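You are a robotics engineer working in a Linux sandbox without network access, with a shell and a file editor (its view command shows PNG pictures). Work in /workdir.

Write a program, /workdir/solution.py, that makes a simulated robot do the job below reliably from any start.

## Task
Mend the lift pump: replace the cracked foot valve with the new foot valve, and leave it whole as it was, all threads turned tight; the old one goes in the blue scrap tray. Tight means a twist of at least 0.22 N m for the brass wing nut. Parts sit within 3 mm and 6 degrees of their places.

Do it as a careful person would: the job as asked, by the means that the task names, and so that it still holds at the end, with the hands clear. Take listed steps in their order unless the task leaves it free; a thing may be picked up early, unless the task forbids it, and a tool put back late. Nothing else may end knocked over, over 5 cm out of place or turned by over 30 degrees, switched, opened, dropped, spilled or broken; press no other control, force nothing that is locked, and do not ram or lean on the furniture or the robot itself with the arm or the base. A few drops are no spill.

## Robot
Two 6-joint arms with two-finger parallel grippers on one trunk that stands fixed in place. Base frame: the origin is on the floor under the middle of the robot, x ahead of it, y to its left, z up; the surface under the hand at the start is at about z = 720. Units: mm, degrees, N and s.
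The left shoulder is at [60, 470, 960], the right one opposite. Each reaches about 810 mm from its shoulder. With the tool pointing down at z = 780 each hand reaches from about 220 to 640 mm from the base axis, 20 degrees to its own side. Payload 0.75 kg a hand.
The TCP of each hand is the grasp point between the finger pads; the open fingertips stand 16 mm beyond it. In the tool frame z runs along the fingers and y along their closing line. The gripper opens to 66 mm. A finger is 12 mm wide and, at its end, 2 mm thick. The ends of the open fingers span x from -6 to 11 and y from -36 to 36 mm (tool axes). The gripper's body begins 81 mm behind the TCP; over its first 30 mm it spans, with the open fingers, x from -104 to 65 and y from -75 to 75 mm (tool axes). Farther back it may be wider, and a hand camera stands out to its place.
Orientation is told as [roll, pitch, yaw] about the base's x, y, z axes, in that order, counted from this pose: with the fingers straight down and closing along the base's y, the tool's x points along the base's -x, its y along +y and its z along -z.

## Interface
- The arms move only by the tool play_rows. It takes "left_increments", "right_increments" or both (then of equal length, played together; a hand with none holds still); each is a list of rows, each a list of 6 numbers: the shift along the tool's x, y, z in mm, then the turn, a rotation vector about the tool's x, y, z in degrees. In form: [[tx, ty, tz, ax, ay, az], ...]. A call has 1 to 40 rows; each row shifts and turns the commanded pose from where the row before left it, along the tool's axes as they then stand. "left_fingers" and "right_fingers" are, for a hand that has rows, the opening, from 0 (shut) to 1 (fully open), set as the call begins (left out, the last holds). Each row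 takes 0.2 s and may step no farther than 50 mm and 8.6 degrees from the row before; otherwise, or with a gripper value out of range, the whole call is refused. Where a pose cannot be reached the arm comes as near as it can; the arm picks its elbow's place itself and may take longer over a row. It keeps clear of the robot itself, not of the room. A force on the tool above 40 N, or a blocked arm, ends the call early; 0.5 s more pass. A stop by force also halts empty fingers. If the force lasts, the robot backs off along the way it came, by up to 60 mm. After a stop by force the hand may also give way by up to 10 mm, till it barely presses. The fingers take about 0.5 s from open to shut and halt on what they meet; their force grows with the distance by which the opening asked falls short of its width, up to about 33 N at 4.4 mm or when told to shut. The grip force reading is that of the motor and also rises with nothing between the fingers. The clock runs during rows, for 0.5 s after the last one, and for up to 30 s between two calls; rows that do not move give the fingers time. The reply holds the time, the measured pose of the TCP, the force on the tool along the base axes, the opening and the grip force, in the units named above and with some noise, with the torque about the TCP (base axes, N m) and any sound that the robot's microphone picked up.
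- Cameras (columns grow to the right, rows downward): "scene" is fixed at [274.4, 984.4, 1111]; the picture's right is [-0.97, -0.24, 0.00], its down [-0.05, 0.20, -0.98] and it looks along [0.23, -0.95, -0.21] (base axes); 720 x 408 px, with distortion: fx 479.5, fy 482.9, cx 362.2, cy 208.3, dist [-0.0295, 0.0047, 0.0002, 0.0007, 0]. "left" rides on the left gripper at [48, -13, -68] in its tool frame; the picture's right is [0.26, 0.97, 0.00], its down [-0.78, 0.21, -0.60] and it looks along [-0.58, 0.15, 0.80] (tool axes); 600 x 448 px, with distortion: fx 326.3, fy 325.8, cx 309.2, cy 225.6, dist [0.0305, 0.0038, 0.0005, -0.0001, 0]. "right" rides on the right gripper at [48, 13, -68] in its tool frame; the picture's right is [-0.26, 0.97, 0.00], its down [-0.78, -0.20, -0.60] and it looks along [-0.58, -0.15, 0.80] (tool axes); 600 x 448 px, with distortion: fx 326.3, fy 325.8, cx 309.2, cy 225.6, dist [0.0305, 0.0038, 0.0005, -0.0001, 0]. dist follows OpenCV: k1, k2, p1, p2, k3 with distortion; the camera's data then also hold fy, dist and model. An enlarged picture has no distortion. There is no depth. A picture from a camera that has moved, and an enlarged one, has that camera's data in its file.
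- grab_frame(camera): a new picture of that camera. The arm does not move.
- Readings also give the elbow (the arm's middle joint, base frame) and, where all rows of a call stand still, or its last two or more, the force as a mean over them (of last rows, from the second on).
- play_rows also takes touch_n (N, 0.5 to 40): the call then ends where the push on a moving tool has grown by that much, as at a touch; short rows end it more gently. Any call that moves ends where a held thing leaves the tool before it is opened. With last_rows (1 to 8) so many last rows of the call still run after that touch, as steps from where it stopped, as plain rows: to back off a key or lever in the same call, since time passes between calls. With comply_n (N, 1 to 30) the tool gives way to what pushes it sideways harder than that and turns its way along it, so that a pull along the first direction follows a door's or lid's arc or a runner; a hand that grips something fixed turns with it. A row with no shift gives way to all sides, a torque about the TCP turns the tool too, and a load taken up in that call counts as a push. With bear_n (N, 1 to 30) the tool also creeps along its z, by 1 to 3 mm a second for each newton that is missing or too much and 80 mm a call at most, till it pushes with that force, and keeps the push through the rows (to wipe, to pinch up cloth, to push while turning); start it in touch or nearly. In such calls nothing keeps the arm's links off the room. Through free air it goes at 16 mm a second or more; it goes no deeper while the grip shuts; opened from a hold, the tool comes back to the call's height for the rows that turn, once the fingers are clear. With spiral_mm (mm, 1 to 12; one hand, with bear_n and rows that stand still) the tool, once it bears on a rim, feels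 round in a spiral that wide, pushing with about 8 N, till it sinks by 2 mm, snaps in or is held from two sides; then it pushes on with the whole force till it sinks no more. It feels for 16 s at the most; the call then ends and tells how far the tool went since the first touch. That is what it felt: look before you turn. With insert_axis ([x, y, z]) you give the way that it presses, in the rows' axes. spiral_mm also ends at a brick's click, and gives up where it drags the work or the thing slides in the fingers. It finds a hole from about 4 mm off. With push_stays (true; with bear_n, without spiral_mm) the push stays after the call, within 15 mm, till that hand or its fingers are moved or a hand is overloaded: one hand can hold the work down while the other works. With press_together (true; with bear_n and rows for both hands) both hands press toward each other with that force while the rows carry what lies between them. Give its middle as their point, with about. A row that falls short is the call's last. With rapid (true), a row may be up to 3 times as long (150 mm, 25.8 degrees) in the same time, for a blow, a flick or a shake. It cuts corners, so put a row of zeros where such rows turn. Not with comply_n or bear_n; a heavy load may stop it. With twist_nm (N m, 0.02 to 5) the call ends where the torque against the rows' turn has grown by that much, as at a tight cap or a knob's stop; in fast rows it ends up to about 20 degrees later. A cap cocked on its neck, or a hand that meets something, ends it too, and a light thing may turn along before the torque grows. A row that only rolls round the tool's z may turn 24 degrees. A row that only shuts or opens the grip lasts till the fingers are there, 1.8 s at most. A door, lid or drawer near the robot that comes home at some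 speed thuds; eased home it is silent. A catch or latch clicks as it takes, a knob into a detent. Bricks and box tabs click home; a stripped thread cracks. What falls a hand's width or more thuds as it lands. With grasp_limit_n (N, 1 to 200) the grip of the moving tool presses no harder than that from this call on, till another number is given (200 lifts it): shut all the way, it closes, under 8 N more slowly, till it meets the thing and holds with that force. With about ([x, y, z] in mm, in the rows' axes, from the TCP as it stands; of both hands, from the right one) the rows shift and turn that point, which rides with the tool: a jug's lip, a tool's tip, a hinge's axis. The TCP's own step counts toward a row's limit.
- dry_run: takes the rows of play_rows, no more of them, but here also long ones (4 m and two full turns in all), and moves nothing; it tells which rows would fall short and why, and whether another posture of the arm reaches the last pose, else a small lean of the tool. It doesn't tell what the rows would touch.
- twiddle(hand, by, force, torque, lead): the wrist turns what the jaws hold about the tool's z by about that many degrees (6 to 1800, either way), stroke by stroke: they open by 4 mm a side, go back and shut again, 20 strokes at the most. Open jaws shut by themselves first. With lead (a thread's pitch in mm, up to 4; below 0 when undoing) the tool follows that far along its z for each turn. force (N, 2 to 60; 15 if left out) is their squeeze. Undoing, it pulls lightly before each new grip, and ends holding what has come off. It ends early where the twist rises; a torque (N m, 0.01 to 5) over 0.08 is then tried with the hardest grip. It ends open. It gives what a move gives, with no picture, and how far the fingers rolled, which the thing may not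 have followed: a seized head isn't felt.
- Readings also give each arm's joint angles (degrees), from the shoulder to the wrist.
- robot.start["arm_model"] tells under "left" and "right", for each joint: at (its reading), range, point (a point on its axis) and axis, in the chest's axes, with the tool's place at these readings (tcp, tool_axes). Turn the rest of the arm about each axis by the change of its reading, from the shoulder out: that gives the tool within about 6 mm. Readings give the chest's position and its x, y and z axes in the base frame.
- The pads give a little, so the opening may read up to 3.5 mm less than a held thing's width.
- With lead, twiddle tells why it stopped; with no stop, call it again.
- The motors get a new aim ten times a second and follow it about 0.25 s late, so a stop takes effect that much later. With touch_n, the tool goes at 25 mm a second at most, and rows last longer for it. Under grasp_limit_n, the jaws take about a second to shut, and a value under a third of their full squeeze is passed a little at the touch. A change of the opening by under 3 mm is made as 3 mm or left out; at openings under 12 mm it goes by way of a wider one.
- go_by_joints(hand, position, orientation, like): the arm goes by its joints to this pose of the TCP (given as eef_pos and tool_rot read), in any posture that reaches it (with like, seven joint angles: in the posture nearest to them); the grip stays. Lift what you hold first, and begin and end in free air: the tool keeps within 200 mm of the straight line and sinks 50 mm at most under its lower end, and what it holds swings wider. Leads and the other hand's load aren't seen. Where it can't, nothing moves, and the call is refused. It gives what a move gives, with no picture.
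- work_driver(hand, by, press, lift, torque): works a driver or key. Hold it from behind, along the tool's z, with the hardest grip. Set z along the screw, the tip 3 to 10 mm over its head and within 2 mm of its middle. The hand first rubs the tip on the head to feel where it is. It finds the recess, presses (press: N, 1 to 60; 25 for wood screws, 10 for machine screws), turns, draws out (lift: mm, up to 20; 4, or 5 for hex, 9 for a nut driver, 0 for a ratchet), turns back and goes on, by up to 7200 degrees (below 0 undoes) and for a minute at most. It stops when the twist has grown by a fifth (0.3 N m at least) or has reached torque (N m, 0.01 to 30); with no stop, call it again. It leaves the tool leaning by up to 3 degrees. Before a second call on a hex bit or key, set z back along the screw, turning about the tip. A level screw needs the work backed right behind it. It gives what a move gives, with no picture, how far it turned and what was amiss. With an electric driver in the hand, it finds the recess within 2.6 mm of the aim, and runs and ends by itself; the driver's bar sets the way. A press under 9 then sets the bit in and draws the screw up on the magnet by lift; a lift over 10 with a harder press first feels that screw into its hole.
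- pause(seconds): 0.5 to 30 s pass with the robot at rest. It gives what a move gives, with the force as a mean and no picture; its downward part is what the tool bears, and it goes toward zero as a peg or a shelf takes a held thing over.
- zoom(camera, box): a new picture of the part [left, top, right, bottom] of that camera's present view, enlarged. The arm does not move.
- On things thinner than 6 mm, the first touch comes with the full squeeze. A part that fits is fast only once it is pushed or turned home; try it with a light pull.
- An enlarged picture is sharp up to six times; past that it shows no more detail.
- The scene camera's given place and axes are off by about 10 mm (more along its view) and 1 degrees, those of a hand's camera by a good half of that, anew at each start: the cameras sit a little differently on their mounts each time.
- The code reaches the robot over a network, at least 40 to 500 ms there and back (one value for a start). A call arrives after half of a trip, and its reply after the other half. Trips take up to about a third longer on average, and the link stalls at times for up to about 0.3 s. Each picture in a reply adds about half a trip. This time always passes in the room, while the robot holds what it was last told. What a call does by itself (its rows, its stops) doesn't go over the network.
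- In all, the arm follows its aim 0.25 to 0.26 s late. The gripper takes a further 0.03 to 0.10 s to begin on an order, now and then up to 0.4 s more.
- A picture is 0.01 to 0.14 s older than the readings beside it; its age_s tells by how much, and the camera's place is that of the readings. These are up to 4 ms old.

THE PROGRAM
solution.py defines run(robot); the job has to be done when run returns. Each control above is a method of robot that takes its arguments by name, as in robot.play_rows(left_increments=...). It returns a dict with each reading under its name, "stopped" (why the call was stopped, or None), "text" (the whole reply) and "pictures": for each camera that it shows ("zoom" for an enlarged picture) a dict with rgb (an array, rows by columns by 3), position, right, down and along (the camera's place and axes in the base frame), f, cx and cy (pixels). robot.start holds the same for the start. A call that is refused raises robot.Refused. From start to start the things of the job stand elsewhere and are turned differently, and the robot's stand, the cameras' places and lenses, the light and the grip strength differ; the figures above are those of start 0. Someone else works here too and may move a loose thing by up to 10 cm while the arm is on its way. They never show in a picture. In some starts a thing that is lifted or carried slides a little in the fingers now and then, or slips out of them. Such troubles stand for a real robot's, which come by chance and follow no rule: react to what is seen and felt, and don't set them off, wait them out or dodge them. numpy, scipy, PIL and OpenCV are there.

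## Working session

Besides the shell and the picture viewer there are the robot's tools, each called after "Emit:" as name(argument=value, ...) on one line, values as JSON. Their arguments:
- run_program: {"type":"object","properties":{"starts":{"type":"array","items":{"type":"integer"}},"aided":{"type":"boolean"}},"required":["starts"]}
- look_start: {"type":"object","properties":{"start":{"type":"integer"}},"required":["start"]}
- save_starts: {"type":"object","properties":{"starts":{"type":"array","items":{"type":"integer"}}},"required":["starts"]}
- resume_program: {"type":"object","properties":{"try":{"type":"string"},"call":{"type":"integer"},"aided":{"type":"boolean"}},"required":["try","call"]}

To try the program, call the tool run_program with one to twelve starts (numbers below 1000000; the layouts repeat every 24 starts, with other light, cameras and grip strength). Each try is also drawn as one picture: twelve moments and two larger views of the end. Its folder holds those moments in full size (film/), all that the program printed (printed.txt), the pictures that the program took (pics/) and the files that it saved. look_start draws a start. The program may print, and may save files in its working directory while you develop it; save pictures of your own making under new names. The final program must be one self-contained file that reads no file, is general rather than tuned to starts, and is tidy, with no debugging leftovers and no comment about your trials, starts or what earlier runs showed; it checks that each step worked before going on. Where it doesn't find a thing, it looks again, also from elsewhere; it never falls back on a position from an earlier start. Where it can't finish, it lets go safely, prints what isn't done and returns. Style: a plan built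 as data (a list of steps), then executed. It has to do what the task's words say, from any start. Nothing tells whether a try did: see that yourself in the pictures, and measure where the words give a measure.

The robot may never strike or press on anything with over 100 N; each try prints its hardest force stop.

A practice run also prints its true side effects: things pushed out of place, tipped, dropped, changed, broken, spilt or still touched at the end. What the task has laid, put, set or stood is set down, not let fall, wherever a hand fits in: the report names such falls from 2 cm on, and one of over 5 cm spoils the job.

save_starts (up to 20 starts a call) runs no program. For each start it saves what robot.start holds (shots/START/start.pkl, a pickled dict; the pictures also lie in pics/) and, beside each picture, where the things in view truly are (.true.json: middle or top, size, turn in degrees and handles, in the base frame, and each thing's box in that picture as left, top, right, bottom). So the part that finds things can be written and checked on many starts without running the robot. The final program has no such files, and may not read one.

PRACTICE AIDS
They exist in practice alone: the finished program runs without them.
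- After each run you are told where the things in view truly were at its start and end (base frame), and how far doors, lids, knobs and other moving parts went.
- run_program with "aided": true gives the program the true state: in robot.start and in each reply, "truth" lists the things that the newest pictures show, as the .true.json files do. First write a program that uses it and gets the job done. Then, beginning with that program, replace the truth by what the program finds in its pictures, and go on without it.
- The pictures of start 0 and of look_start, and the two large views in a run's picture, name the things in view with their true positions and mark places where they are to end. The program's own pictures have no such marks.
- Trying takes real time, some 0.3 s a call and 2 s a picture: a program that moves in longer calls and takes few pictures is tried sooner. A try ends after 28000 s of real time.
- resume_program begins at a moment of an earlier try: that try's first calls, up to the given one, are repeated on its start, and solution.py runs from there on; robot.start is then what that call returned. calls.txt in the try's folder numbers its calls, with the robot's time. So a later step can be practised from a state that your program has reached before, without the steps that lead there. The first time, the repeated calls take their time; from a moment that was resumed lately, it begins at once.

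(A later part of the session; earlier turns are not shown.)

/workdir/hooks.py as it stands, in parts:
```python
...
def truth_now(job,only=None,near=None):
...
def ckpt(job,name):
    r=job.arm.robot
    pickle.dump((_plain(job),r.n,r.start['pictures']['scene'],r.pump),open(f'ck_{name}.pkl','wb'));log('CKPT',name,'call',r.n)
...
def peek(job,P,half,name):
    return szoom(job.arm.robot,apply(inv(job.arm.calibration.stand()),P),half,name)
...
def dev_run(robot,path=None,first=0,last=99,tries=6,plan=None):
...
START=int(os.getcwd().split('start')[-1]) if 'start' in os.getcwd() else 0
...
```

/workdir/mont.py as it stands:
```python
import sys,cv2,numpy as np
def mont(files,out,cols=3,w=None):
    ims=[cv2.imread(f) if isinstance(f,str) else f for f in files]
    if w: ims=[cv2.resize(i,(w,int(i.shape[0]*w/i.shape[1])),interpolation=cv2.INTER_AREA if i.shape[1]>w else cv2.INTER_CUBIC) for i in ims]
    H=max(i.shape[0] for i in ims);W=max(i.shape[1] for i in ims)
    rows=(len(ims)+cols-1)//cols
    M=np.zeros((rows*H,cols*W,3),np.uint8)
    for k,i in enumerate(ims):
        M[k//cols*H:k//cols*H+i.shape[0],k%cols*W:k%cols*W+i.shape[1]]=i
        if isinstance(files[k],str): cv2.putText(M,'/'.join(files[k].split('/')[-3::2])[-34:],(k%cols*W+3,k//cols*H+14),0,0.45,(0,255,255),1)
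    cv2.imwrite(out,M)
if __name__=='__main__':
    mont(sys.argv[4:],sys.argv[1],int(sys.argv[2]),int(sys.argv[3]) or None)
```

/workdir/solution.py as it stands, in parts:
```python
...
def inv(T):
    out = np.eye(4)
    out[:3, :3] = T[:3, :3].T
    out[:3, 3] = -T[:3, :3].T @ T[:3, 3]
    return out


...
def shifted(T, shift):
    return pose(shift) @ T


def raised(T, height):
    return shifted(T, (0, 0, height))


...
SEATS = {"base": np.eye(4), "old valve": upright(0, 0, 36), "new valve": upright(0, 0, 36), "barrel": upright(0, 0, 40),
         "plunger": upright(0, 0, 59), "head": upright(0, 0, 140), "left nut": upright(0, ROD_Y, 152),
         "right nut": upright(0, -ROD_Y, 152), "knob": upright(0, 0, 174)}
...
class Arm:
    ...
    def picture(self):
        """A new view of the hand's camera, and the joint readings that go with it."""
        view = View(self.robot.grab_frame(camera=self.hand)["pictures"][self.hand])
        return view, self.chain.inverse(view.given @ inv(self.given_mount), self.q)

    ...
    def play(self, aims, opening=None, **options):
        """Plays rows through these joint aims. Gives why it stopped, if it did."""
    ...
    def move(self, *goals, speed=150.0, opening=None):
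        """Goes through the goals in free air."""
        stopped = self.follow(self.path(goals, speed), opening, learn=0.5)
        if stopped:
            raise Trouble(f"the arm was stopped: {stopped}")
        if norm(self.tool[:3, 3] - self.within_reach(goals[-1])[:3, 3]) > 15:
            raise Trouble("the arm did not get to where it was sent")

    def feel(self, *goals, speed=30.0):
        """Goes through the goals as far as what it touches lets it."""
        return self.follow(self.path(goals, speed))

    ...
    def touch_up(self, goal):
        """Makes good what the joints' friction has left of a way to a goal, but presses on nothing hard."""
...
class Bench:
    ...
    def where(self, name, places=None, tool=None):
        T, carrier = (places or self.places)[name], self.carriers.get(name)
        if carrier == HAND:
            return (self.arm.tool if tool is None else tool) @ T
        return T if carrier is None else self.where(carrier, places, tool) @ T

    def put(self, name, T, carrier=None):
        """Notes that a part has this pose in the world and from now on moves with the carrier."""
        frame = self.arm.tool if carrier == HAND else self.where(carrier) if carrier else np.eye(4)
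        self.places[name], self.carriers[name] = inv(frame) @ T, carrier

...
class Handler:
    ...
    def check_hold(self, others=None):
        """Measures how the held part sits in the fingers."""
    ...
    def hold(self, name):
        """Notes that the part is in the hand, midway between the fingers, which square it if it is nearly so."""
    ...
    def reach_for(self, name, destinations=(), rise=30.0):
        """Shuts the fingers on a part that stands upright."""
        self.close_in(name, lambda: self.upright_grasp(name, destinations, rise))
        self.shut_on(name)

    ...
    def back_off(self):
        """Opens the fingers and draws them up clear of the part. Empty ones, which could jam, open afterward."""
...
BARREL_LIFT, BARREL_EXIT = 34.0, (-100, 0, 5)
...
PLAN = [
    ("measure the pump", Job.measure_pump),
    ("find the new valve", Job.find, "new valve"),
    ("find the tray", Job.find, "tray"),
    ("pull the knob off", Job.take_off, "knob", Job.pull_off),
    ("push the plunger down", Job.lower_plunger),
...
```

View /workdir/v/c1.png

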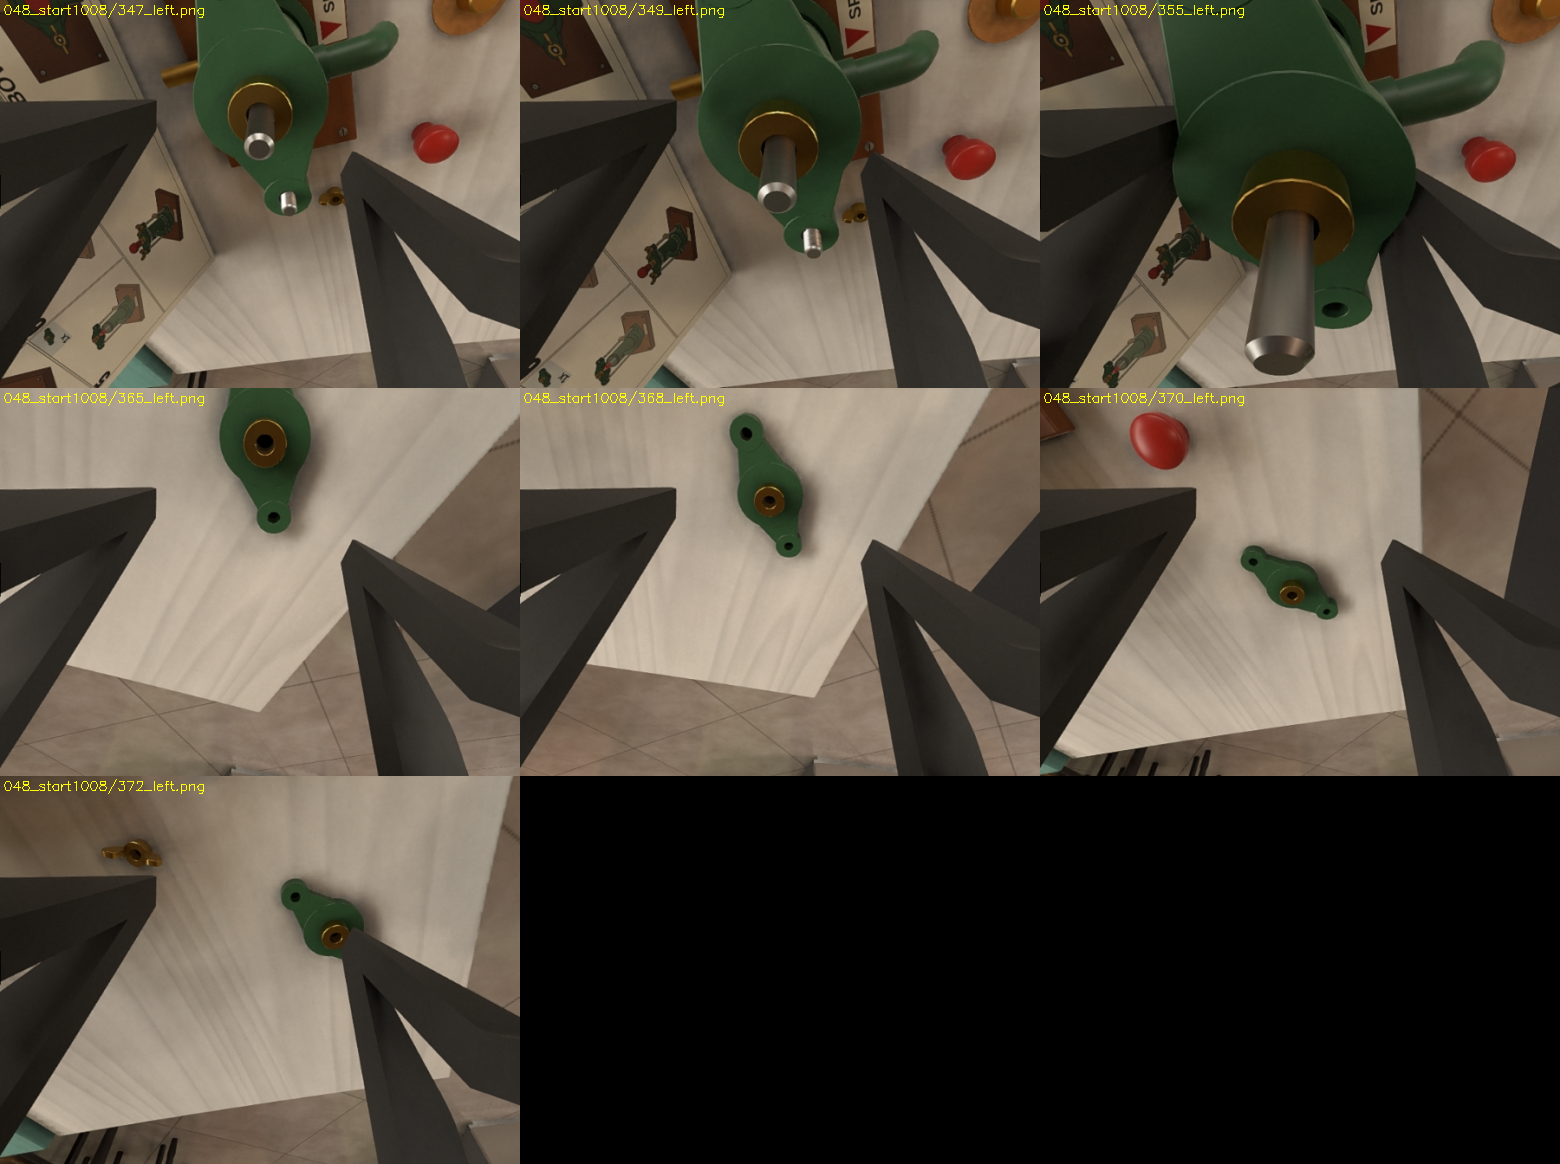

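View /workdir/v/c2.png

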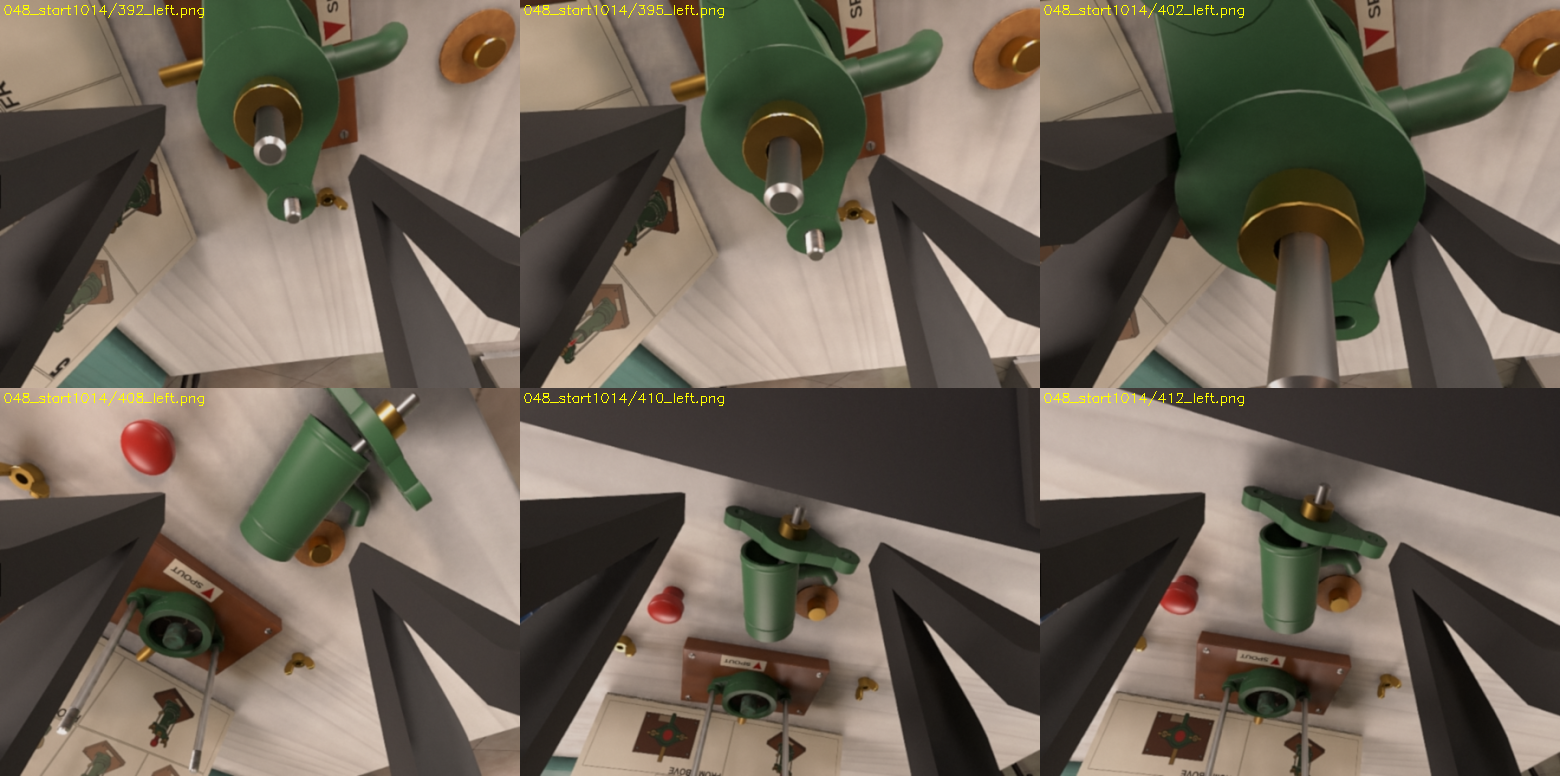

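```bash
cd /workdir && cp solution.py final_048.py
cat build.sh sm.sh ln.sh st.sh ed.py; cat >> scen.py <<'E'
def exit_drop(x,h=34):
    def step(job):
        arm,bench=job.arm,job.bench;barrel='barrel'
        for name in ("head", "plunger"):
            bench.put(name, bench.where(barrel) @ inv(SEATS[barrel]) @ SEATS[name], barrel)
        job.reach_for(barrel, rise=BARREL_LIFT);job.hold(barrel);goal=raised(arm.tool,h)
        arm.feel(goal);arm.touch_up(goal);job.check_hold();ckpt(job,'up')
        if x: arm.move(shifted(arm.tool,(x,0,-x/20)),speed=80)
        arm.play([arm.aim]*4,66);ckpt(job,'dropped')
        job.back_off();arm.picture();truth_now(job);peek(job,(-70,0,70),170,'dropped')
    return (f'exit drop {x}',step)
E
cat > plan.py <<'E'
def run(robot):
    X={92:0,93:-12,94:-25,95:-38,96:-50,97:-62,99:-75,100:-88}
    if START in X: dev_run(robot,plan=PLAN[:7]+[exit_drop(X[START])])
    else: dev_run(robot,last=7 if START in (1008,1014) else 10,tries=2 if START in (1008,1014) else 6)
E
./mk.sh; python -c "import solution"
```

```text
#!/bin/bash
# usage: build.sh 'python code of run()'
cd /workdir; cat src/[a-h]_*.py dev.py hooks.py > solution.py; echo "$1" >> solution.py; python -m py_compile solution.py
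#!/bin/bash
# summary of a run
for d in $(ls -d runs/$1_* | sort -V); do echo "== $d $(grep ===== $d/log.txt | tail -1) $(grep -c . $d/calls.txt) calls"; grep "TROUBLE\|heard\|left the tool;\|went since" $d/log.txt | grep -v "heard: pop$\|heard: snap$\|^\[" | cut -c1-150; done
#!/bin/bash
# usage: ln.sh rundir a,b : compact log by line numbers
sed -n $2p runs/$1/log.txt | grep -v "^  File\|^    [a-z~_]\|^Traceback\|^$\|CKPT\|^<run\|^ *[~^]*$" | sed -E "s/ +/ /g; s/\[ /[/g; s/ \]/]/g; s/cam \[[^]]*\]//; s/'//g; s/<dev_run//; s/sight<locate<is_still_there<//" | ( [ -n "$LAG" ] && cat || sed -E 's/lag \[[^]]*\]//' ) | grep -v "the hardest at [0-9]* N$" | cut -c1-${W:-160}
#!/bin/bash
# usage: st.sh rundir step [first-trouble-only] : log of one step
n=$(grep -n "===== $2 " runs/$1/log.txt | head -1| cut -d: -f1); m=$(grep -n "${3:-===== $(($2+1)) }" runs/$1/log.txt | head -1| cut -d: -f1)
./ln.sh $1 $n,${m:-99999}
def sub(path, old, new):
    s=open(path).read()
    assert s.count(old)==1, (path, old, s.count(old))
    open(path,'w').write(s.replace(old,new))
def between(path, a, b, new):
    s=open(path).read()
    assert s.count(a)==1, (path,a,s.count(a))
    i=s.index(a); j=s.index(b,i) if b else len(s)
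    open(path,'w').write(s[:i]+new+s[j:])
```

Emit:
run_program(starts=[1008,1012,1014,1016,92,93,94,95,96,97,99,100], aided=true)

```text
start 1008: the program ran to its end; ended at 525 s after 308 calls; force stops 0; side effects: none; picture: runs/049_start1008/film.png
truly, at the start (base frame, mm): new foot valve middle [396.0, 290.0, 732.0], turned -60.0 degrees; pump barrel middle [532.0, 280.0, 810.0], turned -90.0 degrees; pump head middle [555.0, 280.0, 872.0], turned -90.0 degrees; brass wing nut middle [555.0, 332.0, 884.0], turned -90.0 degrees; brass wing nut middle [555.0, 228.0, 884.0], turned -90.0 degrees; red pump knob middle [555.0, 280.0, 913.0], turned -90.0 degrees; blue scrap tray top [480.0, -40.0, 724.0], turned -90.0 degrees; brass bush middle [375.0, -546.0, 731.0], turned -90.0 degrees; brass bush middle [445.0, -540.0, 731.0], turned -90.0 degrees; pale roller middle [570.0, -547.0, 793.0], turned -90.0 degrees; brass bush middle [375.0, -614.0, 731.0], turned -90.0 degrees; brass bush middle [445.0, -608.0, 731.0], turned -90.0 degrees; pale roller middle [570.0, -625.0, 793.0], turned -90.0 degrees; brass bush middle [445.0, -676.0, 731.0], turned -90.0 degrees; brass bush middle [375.0, -682.0, 731.0], turned -90.0 degrees; roller holder middle [570.0, -625.0, 734.0], turned -90.0 degrees
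truly, at the end (base frame, mm): new foot valve middle [396.0, 290.0, 732.0], turned -60.0 degrees; pump barrel middle [376.0, 522.0, 770.0], turned -54.0 degrees; pump plunger middle [395.0, 536.0, 805.0], turned -55.0 degrees; pump head middle [395.0, 535.0, 832.0], turned -54.0 degrees; brass wing nut middle [519.0, 458.0, 733.0], turned -30.0 degrees; brass wing nut middle [424.0, 160.0, 733.0], turned -80.0 degrees; red pump knob middle [417.0, 399.0, 738.0], turned -79.0 degrees; cracked foot valve middle [555.0, 280.0, 768.0], turned -90.0 degrees; blue scrap tray top [480.0, -40.0, 724.0], turned -90.0 degrees; brass bush middle [375.0, -546.0, 731.0], turned -90.0 degrees; brass bush middle [445.0, -540.0, 731.0], turned -90.0 degrees; pale roller middle [570.0, -547.0, 793.0], turned -90.0 degrees; brass bush middle [375.0, -614.0, 731.0], turned -90.0 degrees; brass bush middle [445.0, -608.0, 731.0], turned -90.0 degrees; pale roller middle [570.0, -625.0, 793.0], turned -90.0 degrees; brass bush middle [445.0, -676.0, 731.0], turned -90.0 degrees
done

start 1012: the program ran to its end; ended at 718 s after 425 calls; force stops 0; side effects: none; picture: runs/049_start1012/film.png
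truly, at the start (base frame, mm): new foot valve middle [381.0, 291.0, 732.0], turned -120.0 degrees; pump barrel middle [532.0, 280.0, 810.0], turned -90.0 degrees; pump plunger middle [555.0, 280.0, 844.0], turned -90.0 degrees; pump head middle [555.0, 280.0, 872.0], turned -90.0 degrees; brass wing nut middle [555.0, 332.0, 884.0], turned -90.0 degrees; brass wing nut middle [555.0, 228.0, 884.0], turned -90.0 degrees; red pump knob middle [555.0, 280.0, 913.0], turned -90.0 degrees; blue scrap tray top [480.0, -40.0, 724.0], turned -90.0 degrees; brass bush middle [375.0, -546.0, 731.0], turned -90.0 degrees; brass bush middle [445.0, -540.0, 731.0], turned -90.0 degrees; pale roller middle [570.0, -547.0, 793.0], turned -90.0 degrees; brass bush middle [375.0, -614.0, 731.0], turned -90.0 degrees; brass bush middle [445.0, -608.0, 731.0], turned -90.0 degrees; pale roller middle [570.0, -625.0, 793.0], turned -90.0 degrees; brass bush middle [445.0, -676.0, 731.0], turned -90.0 degrees; brass bush middle [375.0, -682.0, 731.0], turned -90.0 degrees
truly, at the end (base frame, mm): pump barrel middle [532.0, 281.0, 810.0], turned -90.0 degrees; pump plunger middle [555.0, 281.0, 845.0], turned -88.0 degrees; pump head middle [555.0, 281.0, 872.0], turned -90.0 degrees; brass wing nut middle [520.0, 455.0, 733.0], turned -24.0 degrees; brass wing nut middle [421.0, 162.0, 733.0], turned -75.0 degrees; red pump knob middle [422.0, 397.0, 738.0], turned -79.0 degrees; cracked foot valve middle [484.0, -23.0, 736.0], turned -105.0 degrees; blue scrap tray top [480.0, -40.0, 724.0], turned -90.0 degrees; leaflet middle [778.0, 355.0, 853.0], turned -90.0 degrees; brass bush middle [375.0, -546.0, 731.0], turned -90.0 degrees; brass bush middle [445.0, -540.0, 731.0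], turned -90.0 degrees; pale roller middle [570.0, -547.0, 793.0], turned -90.0 degrees; brass bush middle [375.0, -614.0, 731.0], turned -90.0 degrees; brass bush middle [445.0, -608.0, 731.0], turned -90.0 degrees; pale roller middle [570.0, -625.0, 793.0], turned -90.0 degrees; brass bush middle [445.0, -676.0, 731.0], turned -90.0 degrees
done

start 1014: the program ran to its end; ended at 585 s after 340 calls; force stops 0; side effects: none; picture: runs/049_start1014/film.png
truly, at the start (base frame, mm): new foot valve middle [339.0, 378.0, 732.0], turned 66.0 degrees; pump barrel middle [482.0, 330.0, 810.0], turned -90.0 degrees; pump plunger middle [505.0, 330.0, 844.0], turned -90.0 degrees; pump head middle [505.0, 330.0, 872.0], turned -90.0 degrees; brass wing nut middle [505.0, 382.0, 884.0], turned -90.0 degrees; brass wing nut middle [505.0, 278.0, 884.0], turned -90.0 degrees; red pump knob middle [505.0, 330.0, 913.0], turned -90.0 degrees; blue scrap tray top [430.0, 10.0, 724.0], turned -90.0 degrees; blue scrap tray middle [430.0, 10.0, 734.0], turned -90.0 degrees
truly, at the end (base frame, mm): new foot valve middle [334.0, 386.0, 732.0], turned 70.0 degrees; pump barrel middle [346.0, 299.0, 753.0], turned 109.0 degrees; pump plunger middle [325.0, 263.0, 747.0], turned 114.0 degrees; pump head middle [282.0, 245.0, 748.0], turned 112.0 degrees; brass wing nut middle [469.0, 506.0, 733.0], turned -20.0 degrees; brass wing nut middle [471.0, 147.0, 733.0], turned -66.0 degrees; red pump knob middle [368.0, 209.0, 738.0], turned -111.0 degrees; cracked foot valve middle [505.0, 330.0, 768.0], turned -90.0 degrees; blue scrap tray top [430.0, 10.0, 724.0], turned -90.0 degrees; pale roller middle [520.0, -497.0, 793.0], turned -90.0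 degrees; brass bush middle [395.0, -490.0, 731.0], turned -90.0 degrees; brass bush middle [325.0, -496.0, 731.0], turned -90.0 degrees; pale roller middle [520.0, -575.0, 793.0], turned -90.0 degrees; brass bush middle [395.0, -558.0, 731.0], turned -90.0 degrees; brass bush middle [325.0, -564.0, 731.0], turned -90.0 degrees; brass bush middle [395.0, -626.0, 731.0], turned -90.0 degrees
trouble 7 a part slipped out of the fingers
trouble 7 the barrel is nowhere to be seen
failed 7 lift off the barrel with its head and plunger

start 1016: the program ran to its end; ended at 691 s after 419 calls; force stops 0; side effects: none; picture: runs/049_start1016/film.png
truly, at the start (base frame, mm): new foot valve middle [297.0, 396.0, 732.0], turned -133.0 degrees; pump barrel middle [532.0, 280.0, 810.0], turned -90.0 degrees; pump head middle [555.0, 280.0, 872.0], turned -90.0 degrees; brass wing nut middle [555.0, 332.0, 884.0], turned -90.0 degrees; brass wing nut middle [555.0, 228.0, 884.0], turned -90.0 degrees; red pump knob middle [555.0, 280.0, 913.0], turned -90.0 degrees; blue scrap tray top [480.0, -40.0, 724.0], turned -90.0 degrees; brass bush middle [375.0, -546.0, 731.0], turned -90.0 degrees; brass bush middle [445.0, -540.0, 731.0], turned -90.0 degrees; pale roller middle [570.0, -547.0, 793.0], turned -90.0 degrees; brass bush middle [375.0, -614.0, 731.0], turned -90.0 degrees; brass bush middle [445.0, -608.0, 731.0], turned -90.0 degrees; pale roller middle [570.0, -625.0, 793.0], turned -90.0 degrees; brass bush middle [445.0, -676.0, 731.0], turned -90.0 degrees; brass bush middle [375.0, -682.0, 731.0], turned -90.0 degrees; roller holder middle [570.0, -625.0, 734.0], turned -90.0 degrees
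truly, at the end (base frame, mm): new foot valve middle [555.0, 282.0, 767.0], turned -68.0 degrees; pump barrel middle [532.0, 280.0, 810.0], turned -91.0 degrees; pump plunger middle [555.0, 280.0, 845.0], turned -90.0 degrees; pump head middle [555.0, 280.0, 872.0], turned -90.0 degrees; brass wing nut middle [520.0, 455.0, 733.0], turned -21.0 degrees; brass wing nut middle [424.0, 160.0, 733.0], turned -56.0 degrees; red pump knob middle [421.0, 397.0, 738.0], turned -94.0 degrees; cracked foot valve middle [486.0, -23.0, 736.0], turned -104.0 degrees; blue scrap tray top [480.0, -40.0, 724.0], turned -90.0 degrees; leaflet middle [778.0, 407.0, 853.0], turned -87.0 degrees; brass bush middle [375.0, -546.0, 731.0], turned -90.0 degrees; brass bush middle [445.0, -540.0, 731.0], turned -90.0 degrees; pale roller middle [570.0, -547.0, 793.0], turned -90.0 degrees; brass bush middle [375.0, -614.0, 731.0], turned -90.0 degrees; brass bush middle [445.0, -608.0, 731.0], turned -90.0 degrees; pale roller middle [570.0, -625.0, 793.0], turned -90.0 degrees
trouble 8 a part slipped out of the fingers
trouble 9 a part slipped out of the fingers
done

start 92: the program ran to its end; ended at 681 s after 387 calls; force stops 0; side effects: none; picture: runs/049_start92/film.png
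truly, at the start (base frame, mm): new foot valve middle [303.0, 236.0, 732.0], turned 156.0 degrees; pump barrel middle [432.0, 280.0, 810.0], turned -90.0 degrees; pump head middle [455.0, 280.0, 872.0], turned -90.0 degrees; brass wing nut middle [455.0, 332.0, 884.0], turned -90.0 degrees; brass wing nut middle [455.0, 228.0, 884.0], turned -90.0 degrees; red pump knob middle [455.0, 280.0, 913.0], turned -90.0 degrees; blue scrap tray top [380.0, -40.0, 724.0], turned -90.0 degrees; pale roller middle [470.0, -547.0, 793.0], turned -90.0 degrees; pale roller middle [470.0, -625.0, 793.0], turned -90.0 degrees; brass bush middle [345.0, -540.0, 731.0], turned -90.0 degrees; brass bush middle [275.0, -546.0, 731.0], turned -90.0 degrees; brass bush middle [345.0, -608.0, 731.0], turned -90.0 degrees; roller holder middle [470.0, -625.0, 734.0], turned -90.0 degrees; dark king roller middle [470.0, -703.0, 805.0], turned -90.0 degrees; brass bush middle [275.0, -614.0, 731.0], turned -90.0 degrees; brass bush middle [345.0, -676.0, 731.0], turned -90.0 degrees
truly, at the end (base frame, mm): new foot valve middle [303.0, 236.0, 732.0], turned 156.0 degrees; pump barrel middle [432.0, 280.0, 810.0], turned -90.0 degrees; pump plunger middle [455.0, 280.0, 845.0], turned -91.0 degrees; pump head middle [455.0, 281.0, 872.0], turned -90.0 degrees; brass wing nut middle [472.0, 103.0, 733.0], turned -60.0 degrees; brass wing nut middle [518.0, 455.0, 733.0], turned -21.0 degrees; red pump knob middle [594.0, 394.0, 738.0], turned -70.0 degrees; blue scrap tray top [380.0, -40.0, 724.0], turned -90.0 degrees; pale roller middle [470.0, -547.0, 793.0], turned -90.0 degrees; leaflet middle [717.0, 231.0, 853.0], turned -88.0 degrees; pale roller middle [470.0, -625.0,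 793.0], turned -90.0 degrees; brass bush middle [345.0, -540.0, 731.0], turned -90.0 degrees; brass bush middle [275.0, -546.0, 731.0], turned -90.0 degrees; brass bush middle [345.0, -608.0, 731.0], turned -90.0 degrees; roller holder middle [470.0, -625.0, 734.0], turned -90.0 degrees; dark king roller middle [470.0, -703.0, 805.0], turned -90.0 degrees
done

start 93: the program ran to its end; ended at 559 s after 367 calls; force stops 0; side effects: none; picture: runs/049_start93/film.png
truly, at the start (base frame, mm): new foot valve middle [389.0, 350.0, 732.0], turned 29.0 degrees; pump barrel middle [532.0, 280.0, 810.0], turned -90.0 degrees; pump head middle [555.0, 280.0, 872.0], turned -90.0 degrees; brass wing nut middle [555.0, 332.0, 884.0], turned -90.0 degrees; brass wing nut middle [555.0, 228.0, 884.0], turned -90.0 degrees; red pump knob middle [555.0, 280.0, 913.0], turned -90.0 degrees; blue scrap tray top [480.0, -40.0, 724.0], turned -90.0 degrees; blue scrap tray middle [480.0, -40.0, 734.0], turned -90.0 degrees
truly, at the end (base frame, mm): new foot valve middle [389.0, 350.0, 732.0], turned 29.0 degrees; pump barrel middle [522.0, 280.0, 819.0], turned -90.0 degrees; pump plunger middle [543.0, 279.0, 850.0], turned -90.0 degrees; pump head middle [542.0, 279.0, 894.0], turned -91.0 degrees; brass wing nut middle [516.0, 455.0, 733.0], turned -25.0 degrees; brass wing nut middle [366.0, 237.0, 733.0], turned -59.0 degrees; red pump knob middle [418.0, 163.0, 738.0], turned -110.0 degrees; cracked foot valve middle [555.0, 280.0, 767.0], turned -90.0 degrees; blue scrap tray top [480.0, -40.0, 724.0], turned -90.0 degrees; leaflet middle [774.0, 214.0, 853.0], turned -85.0 degrees; brass bush middle [375.0, -546.0, 731.0], turned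 -90.0 degrees; brass bush middle [445.0, -540.0, 731.0], turned -90.0 degrees; pale roller middle [570.0, -547.0, 793.0], turned -90.0 degrees; brass bush middle [375.0, -614.0, 731.0], turned -90.0 degrees; brass bush middle [445.0, -608.0, 731.0], turned -90.0 degrees; pale roller middle [570.0, -625.0, 793.0], turned -90.0 degrees
trouble 6 the fingers slid off the right nut
done

start 94: the program ran to its end; ended at 547 s after 355 calls; force stops 0; side effects: none; picture: runs/049_start94/film.png
truly, at the start (base frame, mm): new foot valve middle [370.0, 385.0, 732.0], turned 99.0 degrees; pump barrel middle [532.0, 280.0, 810.0], turned -90.0 degrees; pump plunger middle [555.0, 280.0, 844.0], turned -90.0 degrees; pump head middle [555.0, 280.0, 872.0], turned -90.0 degrees; brass wing nut middle [555.0, 332.0, 884.0], turned -90.0 degrees; brass wing nut middle [555.0, 228.0, 884.0], turned -90.0 degrees; red pump knob middle [555.0, 280.0, 913.0], turned -90.0 degrees; blue scrap tray top [480.0, -40.0, 724.0], turned -90.0 degrees; brass bush middle [375.0, -546.0, 731.0], turned -90.0 degrees; brass bush middle [445.0, -540.0, 731.0], turned -90.0 degrees; pale roller middle [570.0, -547.0, 793.0], turned -90.0 degrees; brass bush middle [375.0, -614.0, 731.0], turned -90.0 degrees; brass bush middle [445.0, -608.0, 731.0], turned -90.0 degrees; pale roller middle [570.0, -625.0, 793.0], turned -90.0 degrees; brass bush middle [445.0, -676.0, 731.0], turned -90.0 degrees; brass bush middle [375.0, -682.0, 731.0], turned -90.0 degrees
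truly, at the end (base frame, mm): new foot valve middle [370.0, 385.0, 732.0], turned 99.0 degrees; pump barrel middle [514.0, 284.0, 819.0], turned -114.0 degrees; pump plunger middle [530.0, 272.0, 854.0], turned -114.0 degrees; pump head middle [526.0, 270.0, 883.0], turned -112.0 degrees; brass wing nut middle [517.0, 457.0, 733.0], turned -25.0 degrees; brass wing nut middle [363.0, 276.0, 733.0], turned -79.0 degrees; red pump knob middle [420.0, 159.0, 738.0], turned -107.0 degrees; cracked foot valve middle [553.0, 279.0, 768.0], turned -91.0 degrees; blue scrap tray top [480.0, -40.0, 724.0], turned -90.0 degrees; leaflet middle [751.0, 206.0, 853.0], turned -91.0 degrees; brass bush middle [375.0, -546.0, 731.0], turned -90.0 degrees; brass bush middle [445.0, -540.0, 731.0], turned -90.0 degrees; pale roller middle [570.0, -547.0, 793.0], turned -90.0 degrees; brass bush middle [375.0, -614.0, 731.0], turned -90.0 degrees; brass bush middle [445.0, -608.0, 731.0], turned -90.0 degrees; pale roller middle [570.0, -625.0, 793.0], turned -90.0 degrees
done

start 95: the program ran to its end; ended at 160 s after 87 calls; force stops 0; side effects: none; picture: runs/049_start95/film.png
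truly, at the start (base frame, mm): new foot valve middle [351.0, 274.0, 732.0], turned 95.0 degrees; pump barrel middle [532.0, 280.0, 810.0], turned -90.0 degrees; pump plunger middle [555.0, 280.0, 844.0], turned -90.0 degrees; pump head middle [555.0, 280.0, 872.0], turned -90.0 degrees; brass wing nut middle [555.0, 332.0, 884.0], turned -90.0 degrees; brass wing nut middle [555.0, 228.0, 884.0], turned -90.0 degrees; red pump knob middle [555.0, 280.0, 913.0], turned -90.0 degrees; brass bush middle [375.0, -546.0, 731.0], turned -90.0 degrees; brass bush middle [445.0, -540.0, 731.0], turned -90.0 degrees; pale roller middle [570.0, -547.0, 793.0], turned -90.0 degrees; brass bush middle [375.0, -614.0, 731.0], turned -90.0 degrees; brass bush middle [445.0, -608.0, 731.0], turned -90.0 degrees; pale roller middle [570.0, -625.0, 793.0], turned -90.0 degrees; brass bush middle [445.0, -676.0, 731.0], turned -90.0 degrees; brass bush middle [375.0, -682.0, 731.0], turned -90.0 degrees; roller holder middle [570.0, -625.0, 734.0], turned -90.0 degrees
truly, at the end (base frame, mm): new foot valve middle [351.0, 274.0, 732.0], turned 95.0 degrees; pump barrel middle [532.0, 280.0, 810.0], turned -90.0 degrees; pump plunger middle [555.0, 280.0, 844.0], turned -90.0 degrees; pump head middle [555.0, 280.0, 872.0], turned -90.0 degrees; brass wing nut middle [555.0, 332.0, 884.0], turned -90.0 degrees; brass wing nut middle [555.0, 228.0, 884.0], turned -90.0 degrees; red pump knob middle [555.0, 280.0, 913.0], turned -90.0 degrees; brass bush middle [375.0, -546.0, 731.0], turned -90.0 degrees; brass bush middle [445.0, -540.0, 731.0], turned -90.0 degrees; pale roller middle [570.0, -547.0, 793.0], turned -90.0 degrees; leaflet middle [763.0, 196.0, 853.0], turned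 -103.0 degrees; brass bush middle [375.0, -614.0, 731.0], turned -90.0 degrees; brass bush middle [445.0, -608.0, 731.0], turned -90.0 degrees; pale roller middle [570.0, -625.0, 793.0], turned -90.0 degrees; blue scrap tray middle [480.0, -40.0, 734.0], turned -90.0 degrees; brass bush middle [445.0, -676.0, 731.0], turned -90.0 degrees
trouble 0 the pictures of the pump do not agree
trouble 0 the pictures of the pump do not agree
trouble 0 the pictures of the pump do not agree
trouble 0 the pictures of the pump do not agree
trouble 0 the pictures of the pump do not agree
trouble 0 the pictures of the pump do not agree
failed 0 measure the pump

start 96: the program ran to its end; ended at 579 s after 360 calls; force stops 0; side effects: none; picture: runs/049_start96/film.png
truly, at the start (base frame, mm): new foot valve middle [396.0, 290.0, 732.0], turned -60.0 degrees; pump barrel middle [532.0, 280.0, 810.0], turned -90.0 degrees; pump head middle [555.0, 280.0, 872.0], turned -90.0 degrees; brass wing nut middle [555.0, 332.0, 884.0], turned -90.0 degrees; brass wing nut middle [555.0, 228.0, 884.0], turned -90.0 degrees; red pump knob middle [555.0, 280.0, 913.0], turned -90.0 degrees; blue scrap tray top [480.0, -40.0, 724.0], turned -90.0 degrees; blue scrap tray middle [480.0, -40.0, 734.0], turned -90.0 degrees
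truly, at the end (base frame, mm): new foot valve middle [372.0, 322.0, 732.0], turned -27.0 degrees; pump barrel middle [397.0, 228.0, 752.0], turned 117.0 degrees; pump plunger middle [374.0, 196.0, 747.0], turned 114.0 degrees; pump head middle [332.0, 180.0, 748.0], turned 115.0 degrees; brass wing nut middle [517.0, 454.0, 733.0], turned -35.0 degrees; red pump knob middle [416.0, 398.0, 738.0], turned -80.0 degrees; cracked foot valve middle [555.0, 280.0, 768.0], turned -90.0 degrees; blue scrap tray top [480.0, -40.0, 724.0], turned -90.0 degrees; leaflet middle [775.0, 307.0, 853.0], turned -95.0 degrees; brass bush middle [375.0, -546.0, 731.0], turned -90.0 degrees; brass bush middle [445.0, -540.0, 731.0], turned -90.0 degrees; pale roller middle [570.0, -547.0, 793.0], turned -90.0 degrees; brass bush middle [375.0, -614.0, 731.0], turned -90.0 degrees; brass bush middle [445.0, -608.0, 731.0], turned -90.0 degrees; pale roller middle [570.0, -625.0, 793.0], turned -90.0 degrees; brass bush middle [375.0, -682.0, 731.0], turned -90.0 degrees
trouble 6 a part slipped out of the fingers
done

start 97: the program ran to its end; ended at 500 s after 296 calls; force stops 0; side effects: none; picture: runs/049_start97/film.png
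truly, at the start (base frame, mm): new foot valve middle [352.0, 366.0, 732.0], turned 127.0 degrees; pump barrel middle [482.0, 330.0, 810.0], turned -90.0 degrees; pump plunger middle [505.0, 330.0, 844.0], turned -90.0 degrees; pump head middle [505.0, 330.0, 872.0], turned -90.0 degrees; brass wing nut middle [505.0, 382.0, 884.0], turned -90.0 degrees; brass wing nut middle [505.0, 278.0, 884.0], turned -90.0 degrees; red pump knob middle [505.0, 330.0, 913.0], turned -90.0 degrees; blue scrap tray top [430.0, 10.0, 724.0], turned -90.0 degrees; pale roller middle [520.0, -497.0, 793.0], turned -90.0 degrees; brass bush middle [395.0, -490.0, 731.0], turned -90.0 degrees; pale roller middle [520.0, -575.0, 793.0], turned -90.0 degrees; brass bush middle [325.0, -496.0, 731.0], turned -90.0 degrees; brass bush middle [395.0, -558.0, 731.0], turned -90.0 degrees; brass bush middle [325.0, -564.0, 731.0], turned -90.0 degrees; dark king roller middle [520.0, -653.0, 805.0], turned -90.0 degrees; brass bush middle [395.0, -626.0, 731.0], turned -90.0 degrees
truly, at the end (base frame, mm): new foot valve middle [364.0, 429.0, 732.0], turned 107.0 degrees; pump barrel middle [357.0, 315.0, 741.0], turned -68.0 degrees; pump plunger middle [332.0, 295.0, 747.0], turned -84.0 degrees; pump head middle [294.0, 288.0, 748.0], turned -82.0 degrees; brass wing nut middle [470.0, 508.0, 733.0], turned -17.0 degrees; brass wing nut middle [471.0, 151.0, 733.0], turned -64.0 degrees; red pump knob middle [365.0, 215.0, 738.0], turned -109.0 degrees; cracked foot valve middle [505.0, 330.0, 768.0], turned -90.0 degrees; blue scrap tray top [430.0, 10.0, 724.0], turned -90.0 degrees; pale roller middle [520.0, -497.0, 793.0], turned -90.0 degrees; brass bush middle [395.0, -490.0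, 731.0], turned -90.0 degrees; pale roller middle [520.0, -575.0, 793.0], turned -90.0 degrees; brass bush middle [325.0, -496.0, 731.0], turned -90.0 degrees; leaflet middle [713.0, 429.0, 853.0], turned -89.0 degrees; brass bush middle [395.0, -558.0, 731.0], turned -90.0 degrees; brass bush middle [325.0, -564.0, 731.0], turned -90.0 degrees
done

start 99: the program ran to its end; ended at 448 s after 263 calls; force stops 0; side effects: none; picture: runs/049_start99/film.png
truly, at the start (base frame, mm): new foot valve middle [333.0, 363.0, 732.0], turned 94.0 degrees; pump barrel middle [432.0, 280.0, 810.0], turned -90.0 degrees; pump head middle [455.0, 280.0, 872.0], turned -90.0 degrees; brass wing nut middle [455.0, 332.0, 884.0], turned -90.0 degrees; brass wing nut middle [455.0, 228.0, 884.0], turned -90.0 degrees; red pump knob middle [455.0, 280.0, 913.0], turned -90.0 degrees; blue scrap tray top [380.0, -40.0, 724.0], turned -90.0 degrees; pale roller middle [470.0, -547.0, 793.0], turned -90.0 degrees; pale roller middle [470.0, -625.0, 793.0], turned -90.0 degrees; brass bush middle [345.0, -540.0, 731.0], turned -90.0 degrees; brass bush middle [275.0, -546.0, 731.0], turned -90.0 degrees; brass bush middle [345.0, -608.0, 731.0], turned -90.0 degrees; roller holder middle [470.0, -625.0, 734.0], turned -90.0 degrees; dark king roller middle [470.0, -703.0, 805.0], turned -90.0 degrees; brass bush middle [275.0, -614.0, 731.0], turned -90.0 degrees; brass bush middle [345.0, -676.0, 731.0], turned -90.0 degrees
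truly, at the end (base frame, mm): new foot valve middle [333.0, 363.0, 732.0], turned 94.0 degrees; pump barrel middle [285.0, 304.0, 741.0], turned -87.0 degrees; pump plunger middle [256.0, 294.0, 747.0], turned -104.0 degrees; pump head middle [213.0, 303.0, 748.0], turned -101.0 degrees; brass wing nut middle [400.0, 106.0, 733.0], turned -75.0 degrees; brass wing nut middle [319.0, 180.0, 733.0], turned -75.0 degrees; red pump knob middle [397.0, 455.0, 738.0], turned -65.0 degrees; cracked foot valve middle [455.0, 280.0, 768.0], turned -90.0 degrees; blue scrap tray top [380.0, -40.0, 724.0], turned -90.0 degrees; pale roller middle [470.0, -547.0, 793.0], turned -90.0 degrees; pale roller middle [470.0, -625.0, 793.0], turned -90.0 degrees; brass bush middle [345.0, -540.0, 731.0], turned -90.0 degrees; leaflet middle [675.0, 360.0, 853.0], turned -85.0 degrees; brass bush middle [275.0, -546.0, 731.0], turned -90.0 degrees; brass bush middle [345.0, -608.0, 731.0], turned -90.0 degrees; roller holder middle [470.0, -625.0, 734.0], turned -90.0 degrees
done

start 100: the program ran to its end; ended at 588 s after 343 calls; force stops 0; side effects: none; picture: runs/049_start100/film.png
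truly, at the start (base frame, mm): new foot valve middle [381.0, 291.0, 732.0], turned -120.0 degrees; pump barrel middle [532.0, 280.0, 810.0], turned -90.0 degrees; pump head middle [555.0, 280.0, 872.0], turned -90.0 degrees; brass wing nut middle [555.0, 332.0, 884.0], turned -90.0 degrees; brass wing nut middle [555.0, 228.0, 884.0], turned -90.0 degrees; red pump knob middle [555.0, 280.0, 913.0], turned -90.0 degrees; blue scrap tray top [480.0, -40.0, 724.0], turned -90.0 degrees; brass bush middle [375.0, -546.0, 731.0], turned -90.0 degrees; brass bush middle [445.0, -540.0, 731.0], turned -90.0 degrees; pale roller middle [570.0, -547.0, 793.0], turned -90.0 degrees; brass bush middle [375.0, -614.0, 731.0], turned -90.0 degrees; brass bush middle [445.0, -608.0, 731.0], turned -90.0 degrees; pale roller middle [570.0, -625.0, 793.0], turned -90.0 degrees; brass bush middle [445.0, -676.0, 731.0], turned -90.0 degrees; brass bush middle [375.0, -682.0, 731.0], turned -90.0 degrees; roller holder middle [570.0, -625.0, 734.0], turned -90.0 degrees
truly, at the end (base frame, mm): new foot valve middle [363.0, 297.0, 732.0], turned -125.0 degrees; pump barrel middle [352.0, 255.0, 753.0], turned 108.0 degrees; pump plunger middle [327.0, 238.0, 747.0], turned 97.0 degrees; pump head middle [286.0, 236.0, 748.0], turned -84.0 degrees; brass wing nut middle [520.0, 454.0, 733.0], turned -26.0 degrees; brass wing nut middle [422.0, 159.0, 733.0], turned -75.0 degrees; red pump knob middle [421.0, 398.0, 738.0], turned -80.0 degrees; cracked foot valve middle [555.0, 280.0, 768.0], turned -90.0 degrees; blue scrap tray top [480.0, -40.0, 724.0], turned -90.0 degrees; brass bush middle [375.0, -546.0, 731.0], turned -90.0 degrees; brass bush middle [445.0, -540.0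, 731.0], turned -90.0 degrees; pale roller middle [570.0, -547.0, 793.0], turned -90.0 degrees; brass bush middle [375.0, -614.0, 731.0], turned -90.0 degrees; brass bush middle [445.0, -608.0, 731.0], turned -90.0 degrees; leaflet middle [778.0, 355.0, 853.0], turned -90.0 degrees; pale roller middle [570.0, -625.0, 793.0], turned -90.0 degrees
done
```

```bash
cd /workdir; grep LOOK runs/049_start95/log.txt | head -12 | cut -c1-260; ls runs/049_start95/f*.jpg | head -8; python mont.py v/c1.png 2 700 $(ls runs/049_start95/f0*.jpg | head -4)
```

```text
[5] LOOK measure_pump<dev_run<run<_run_code ['head', 'barrel', 'base'] cam [  1.54  15.9  -26.67  -0.44  -0.95  -0.34] {'head': (70, 64), 'barrel': (15, 15), 'base': (274, 253)} 0.1s
[7] LOOK measure_pump<dev_run<run<_run_code [] cam [ 0.01 -0.08  0.09 -0.02 -0.01 -0.01] {'head': (77, 6), 'barrel': (45, 2), 'base': (225, 44)} 0.2s
[9] LOOK measure_pump<dev_run<run<_run_code [] cam [ 0. -0.  0. -0. -0. -0.] {'head': (81, 7), 'barrel': (49, 9), 'base': (249, 80)} 0.2s
[11] LOOK measure_pump<dev_run<run<_run_code ['head', 'barrel', 'base'] cam [ 3.73 -2.66 -2.34  0.21  0.16 -0.02] {'head': (118, 78), 'barrel': (32, 31), 'base': (386, 351)} 0.2s
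[20] LOOK measure_pump<dev_run<run<_run_code ['head', 'barrel', 'base'] cam [  2.87   8.7  -16.17  -0.75  -1.44  -0.08] {'head': (75, 60), 'barrel': (16, 16), 'base': (306, 295)} 0.1s
[22] LOOK measure_pump<dev_run<run<_run_code [] cam [-0.   -0.04  0.05 -0.01 -0.   -0.  ] {'head': (76, 1), 'barrel': (45, 6), 'base': (221, 61)} 0.2s
[24] LOOK measure_pump<dev_run<run<_run_code [] cam [-0. -0.  0. -0. -0. -0.] {'head': (74, 6), 'barrel': (46, 10), 'base': (248, 81)} 0.2s
[26] LOOK measure_pump<dev_run<run<_run_code ['head', 'barrel', 'base'] cam [ 1.4  -0.8  -0.51  0.1   0.06 -0.02] {'head': (118, 75), 'barrel': (32, 31), 'base': (419, 380)} 0.2s
[35] LOOK measure_pump<dev_run<run<_run_code ['head', 'barrel', 'base'] cam [ -0.57   8.72 -12.7   -0.97  -1.64   0.03] {'head': (68, 54), 'barrel': (18, 18), 'base': (301, 285)} 0.1s
[37] LOOK measure_pump<dev_run<run<_run_code [] cam [-0.   -0.03  0.04 -0.   -0.   -0.  ] {'head': (79, 7), 'barrel': (48, 5), 'base': (230, 57)} 0.2s
[39] LOOK measure_pump<dev_run<run<_run_code [] cam [-0. -0.  0. -0. -0. -0.] {'head': (83, 12), 'barrel': (50, 9), 'base': (248, 80)} 0.3s
[41] LOOK measure_pump<dev_run<run<_run_code ['head', 'barrel', 'base'] cam [ 1.06 -0.3  -0.34  0.09  0.06 -0.01] {'head': (114, 70), 'barrel': (32, 32), 'base': (421, 388)} 0.2s
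runs/049_start95/f0005_head.jpg
runs/049_start95/f0007_head.jpg
runs/049_start95/f0009_head.jpg
runs/049_start95/f0011_head.jpg
runs/049_start95/f0020_head.jpg
runs/049_start95/f0022_head.jpg
runs/049_start95/f0024_head.jpg
runs/049_start95/f0026_head.jpg
```

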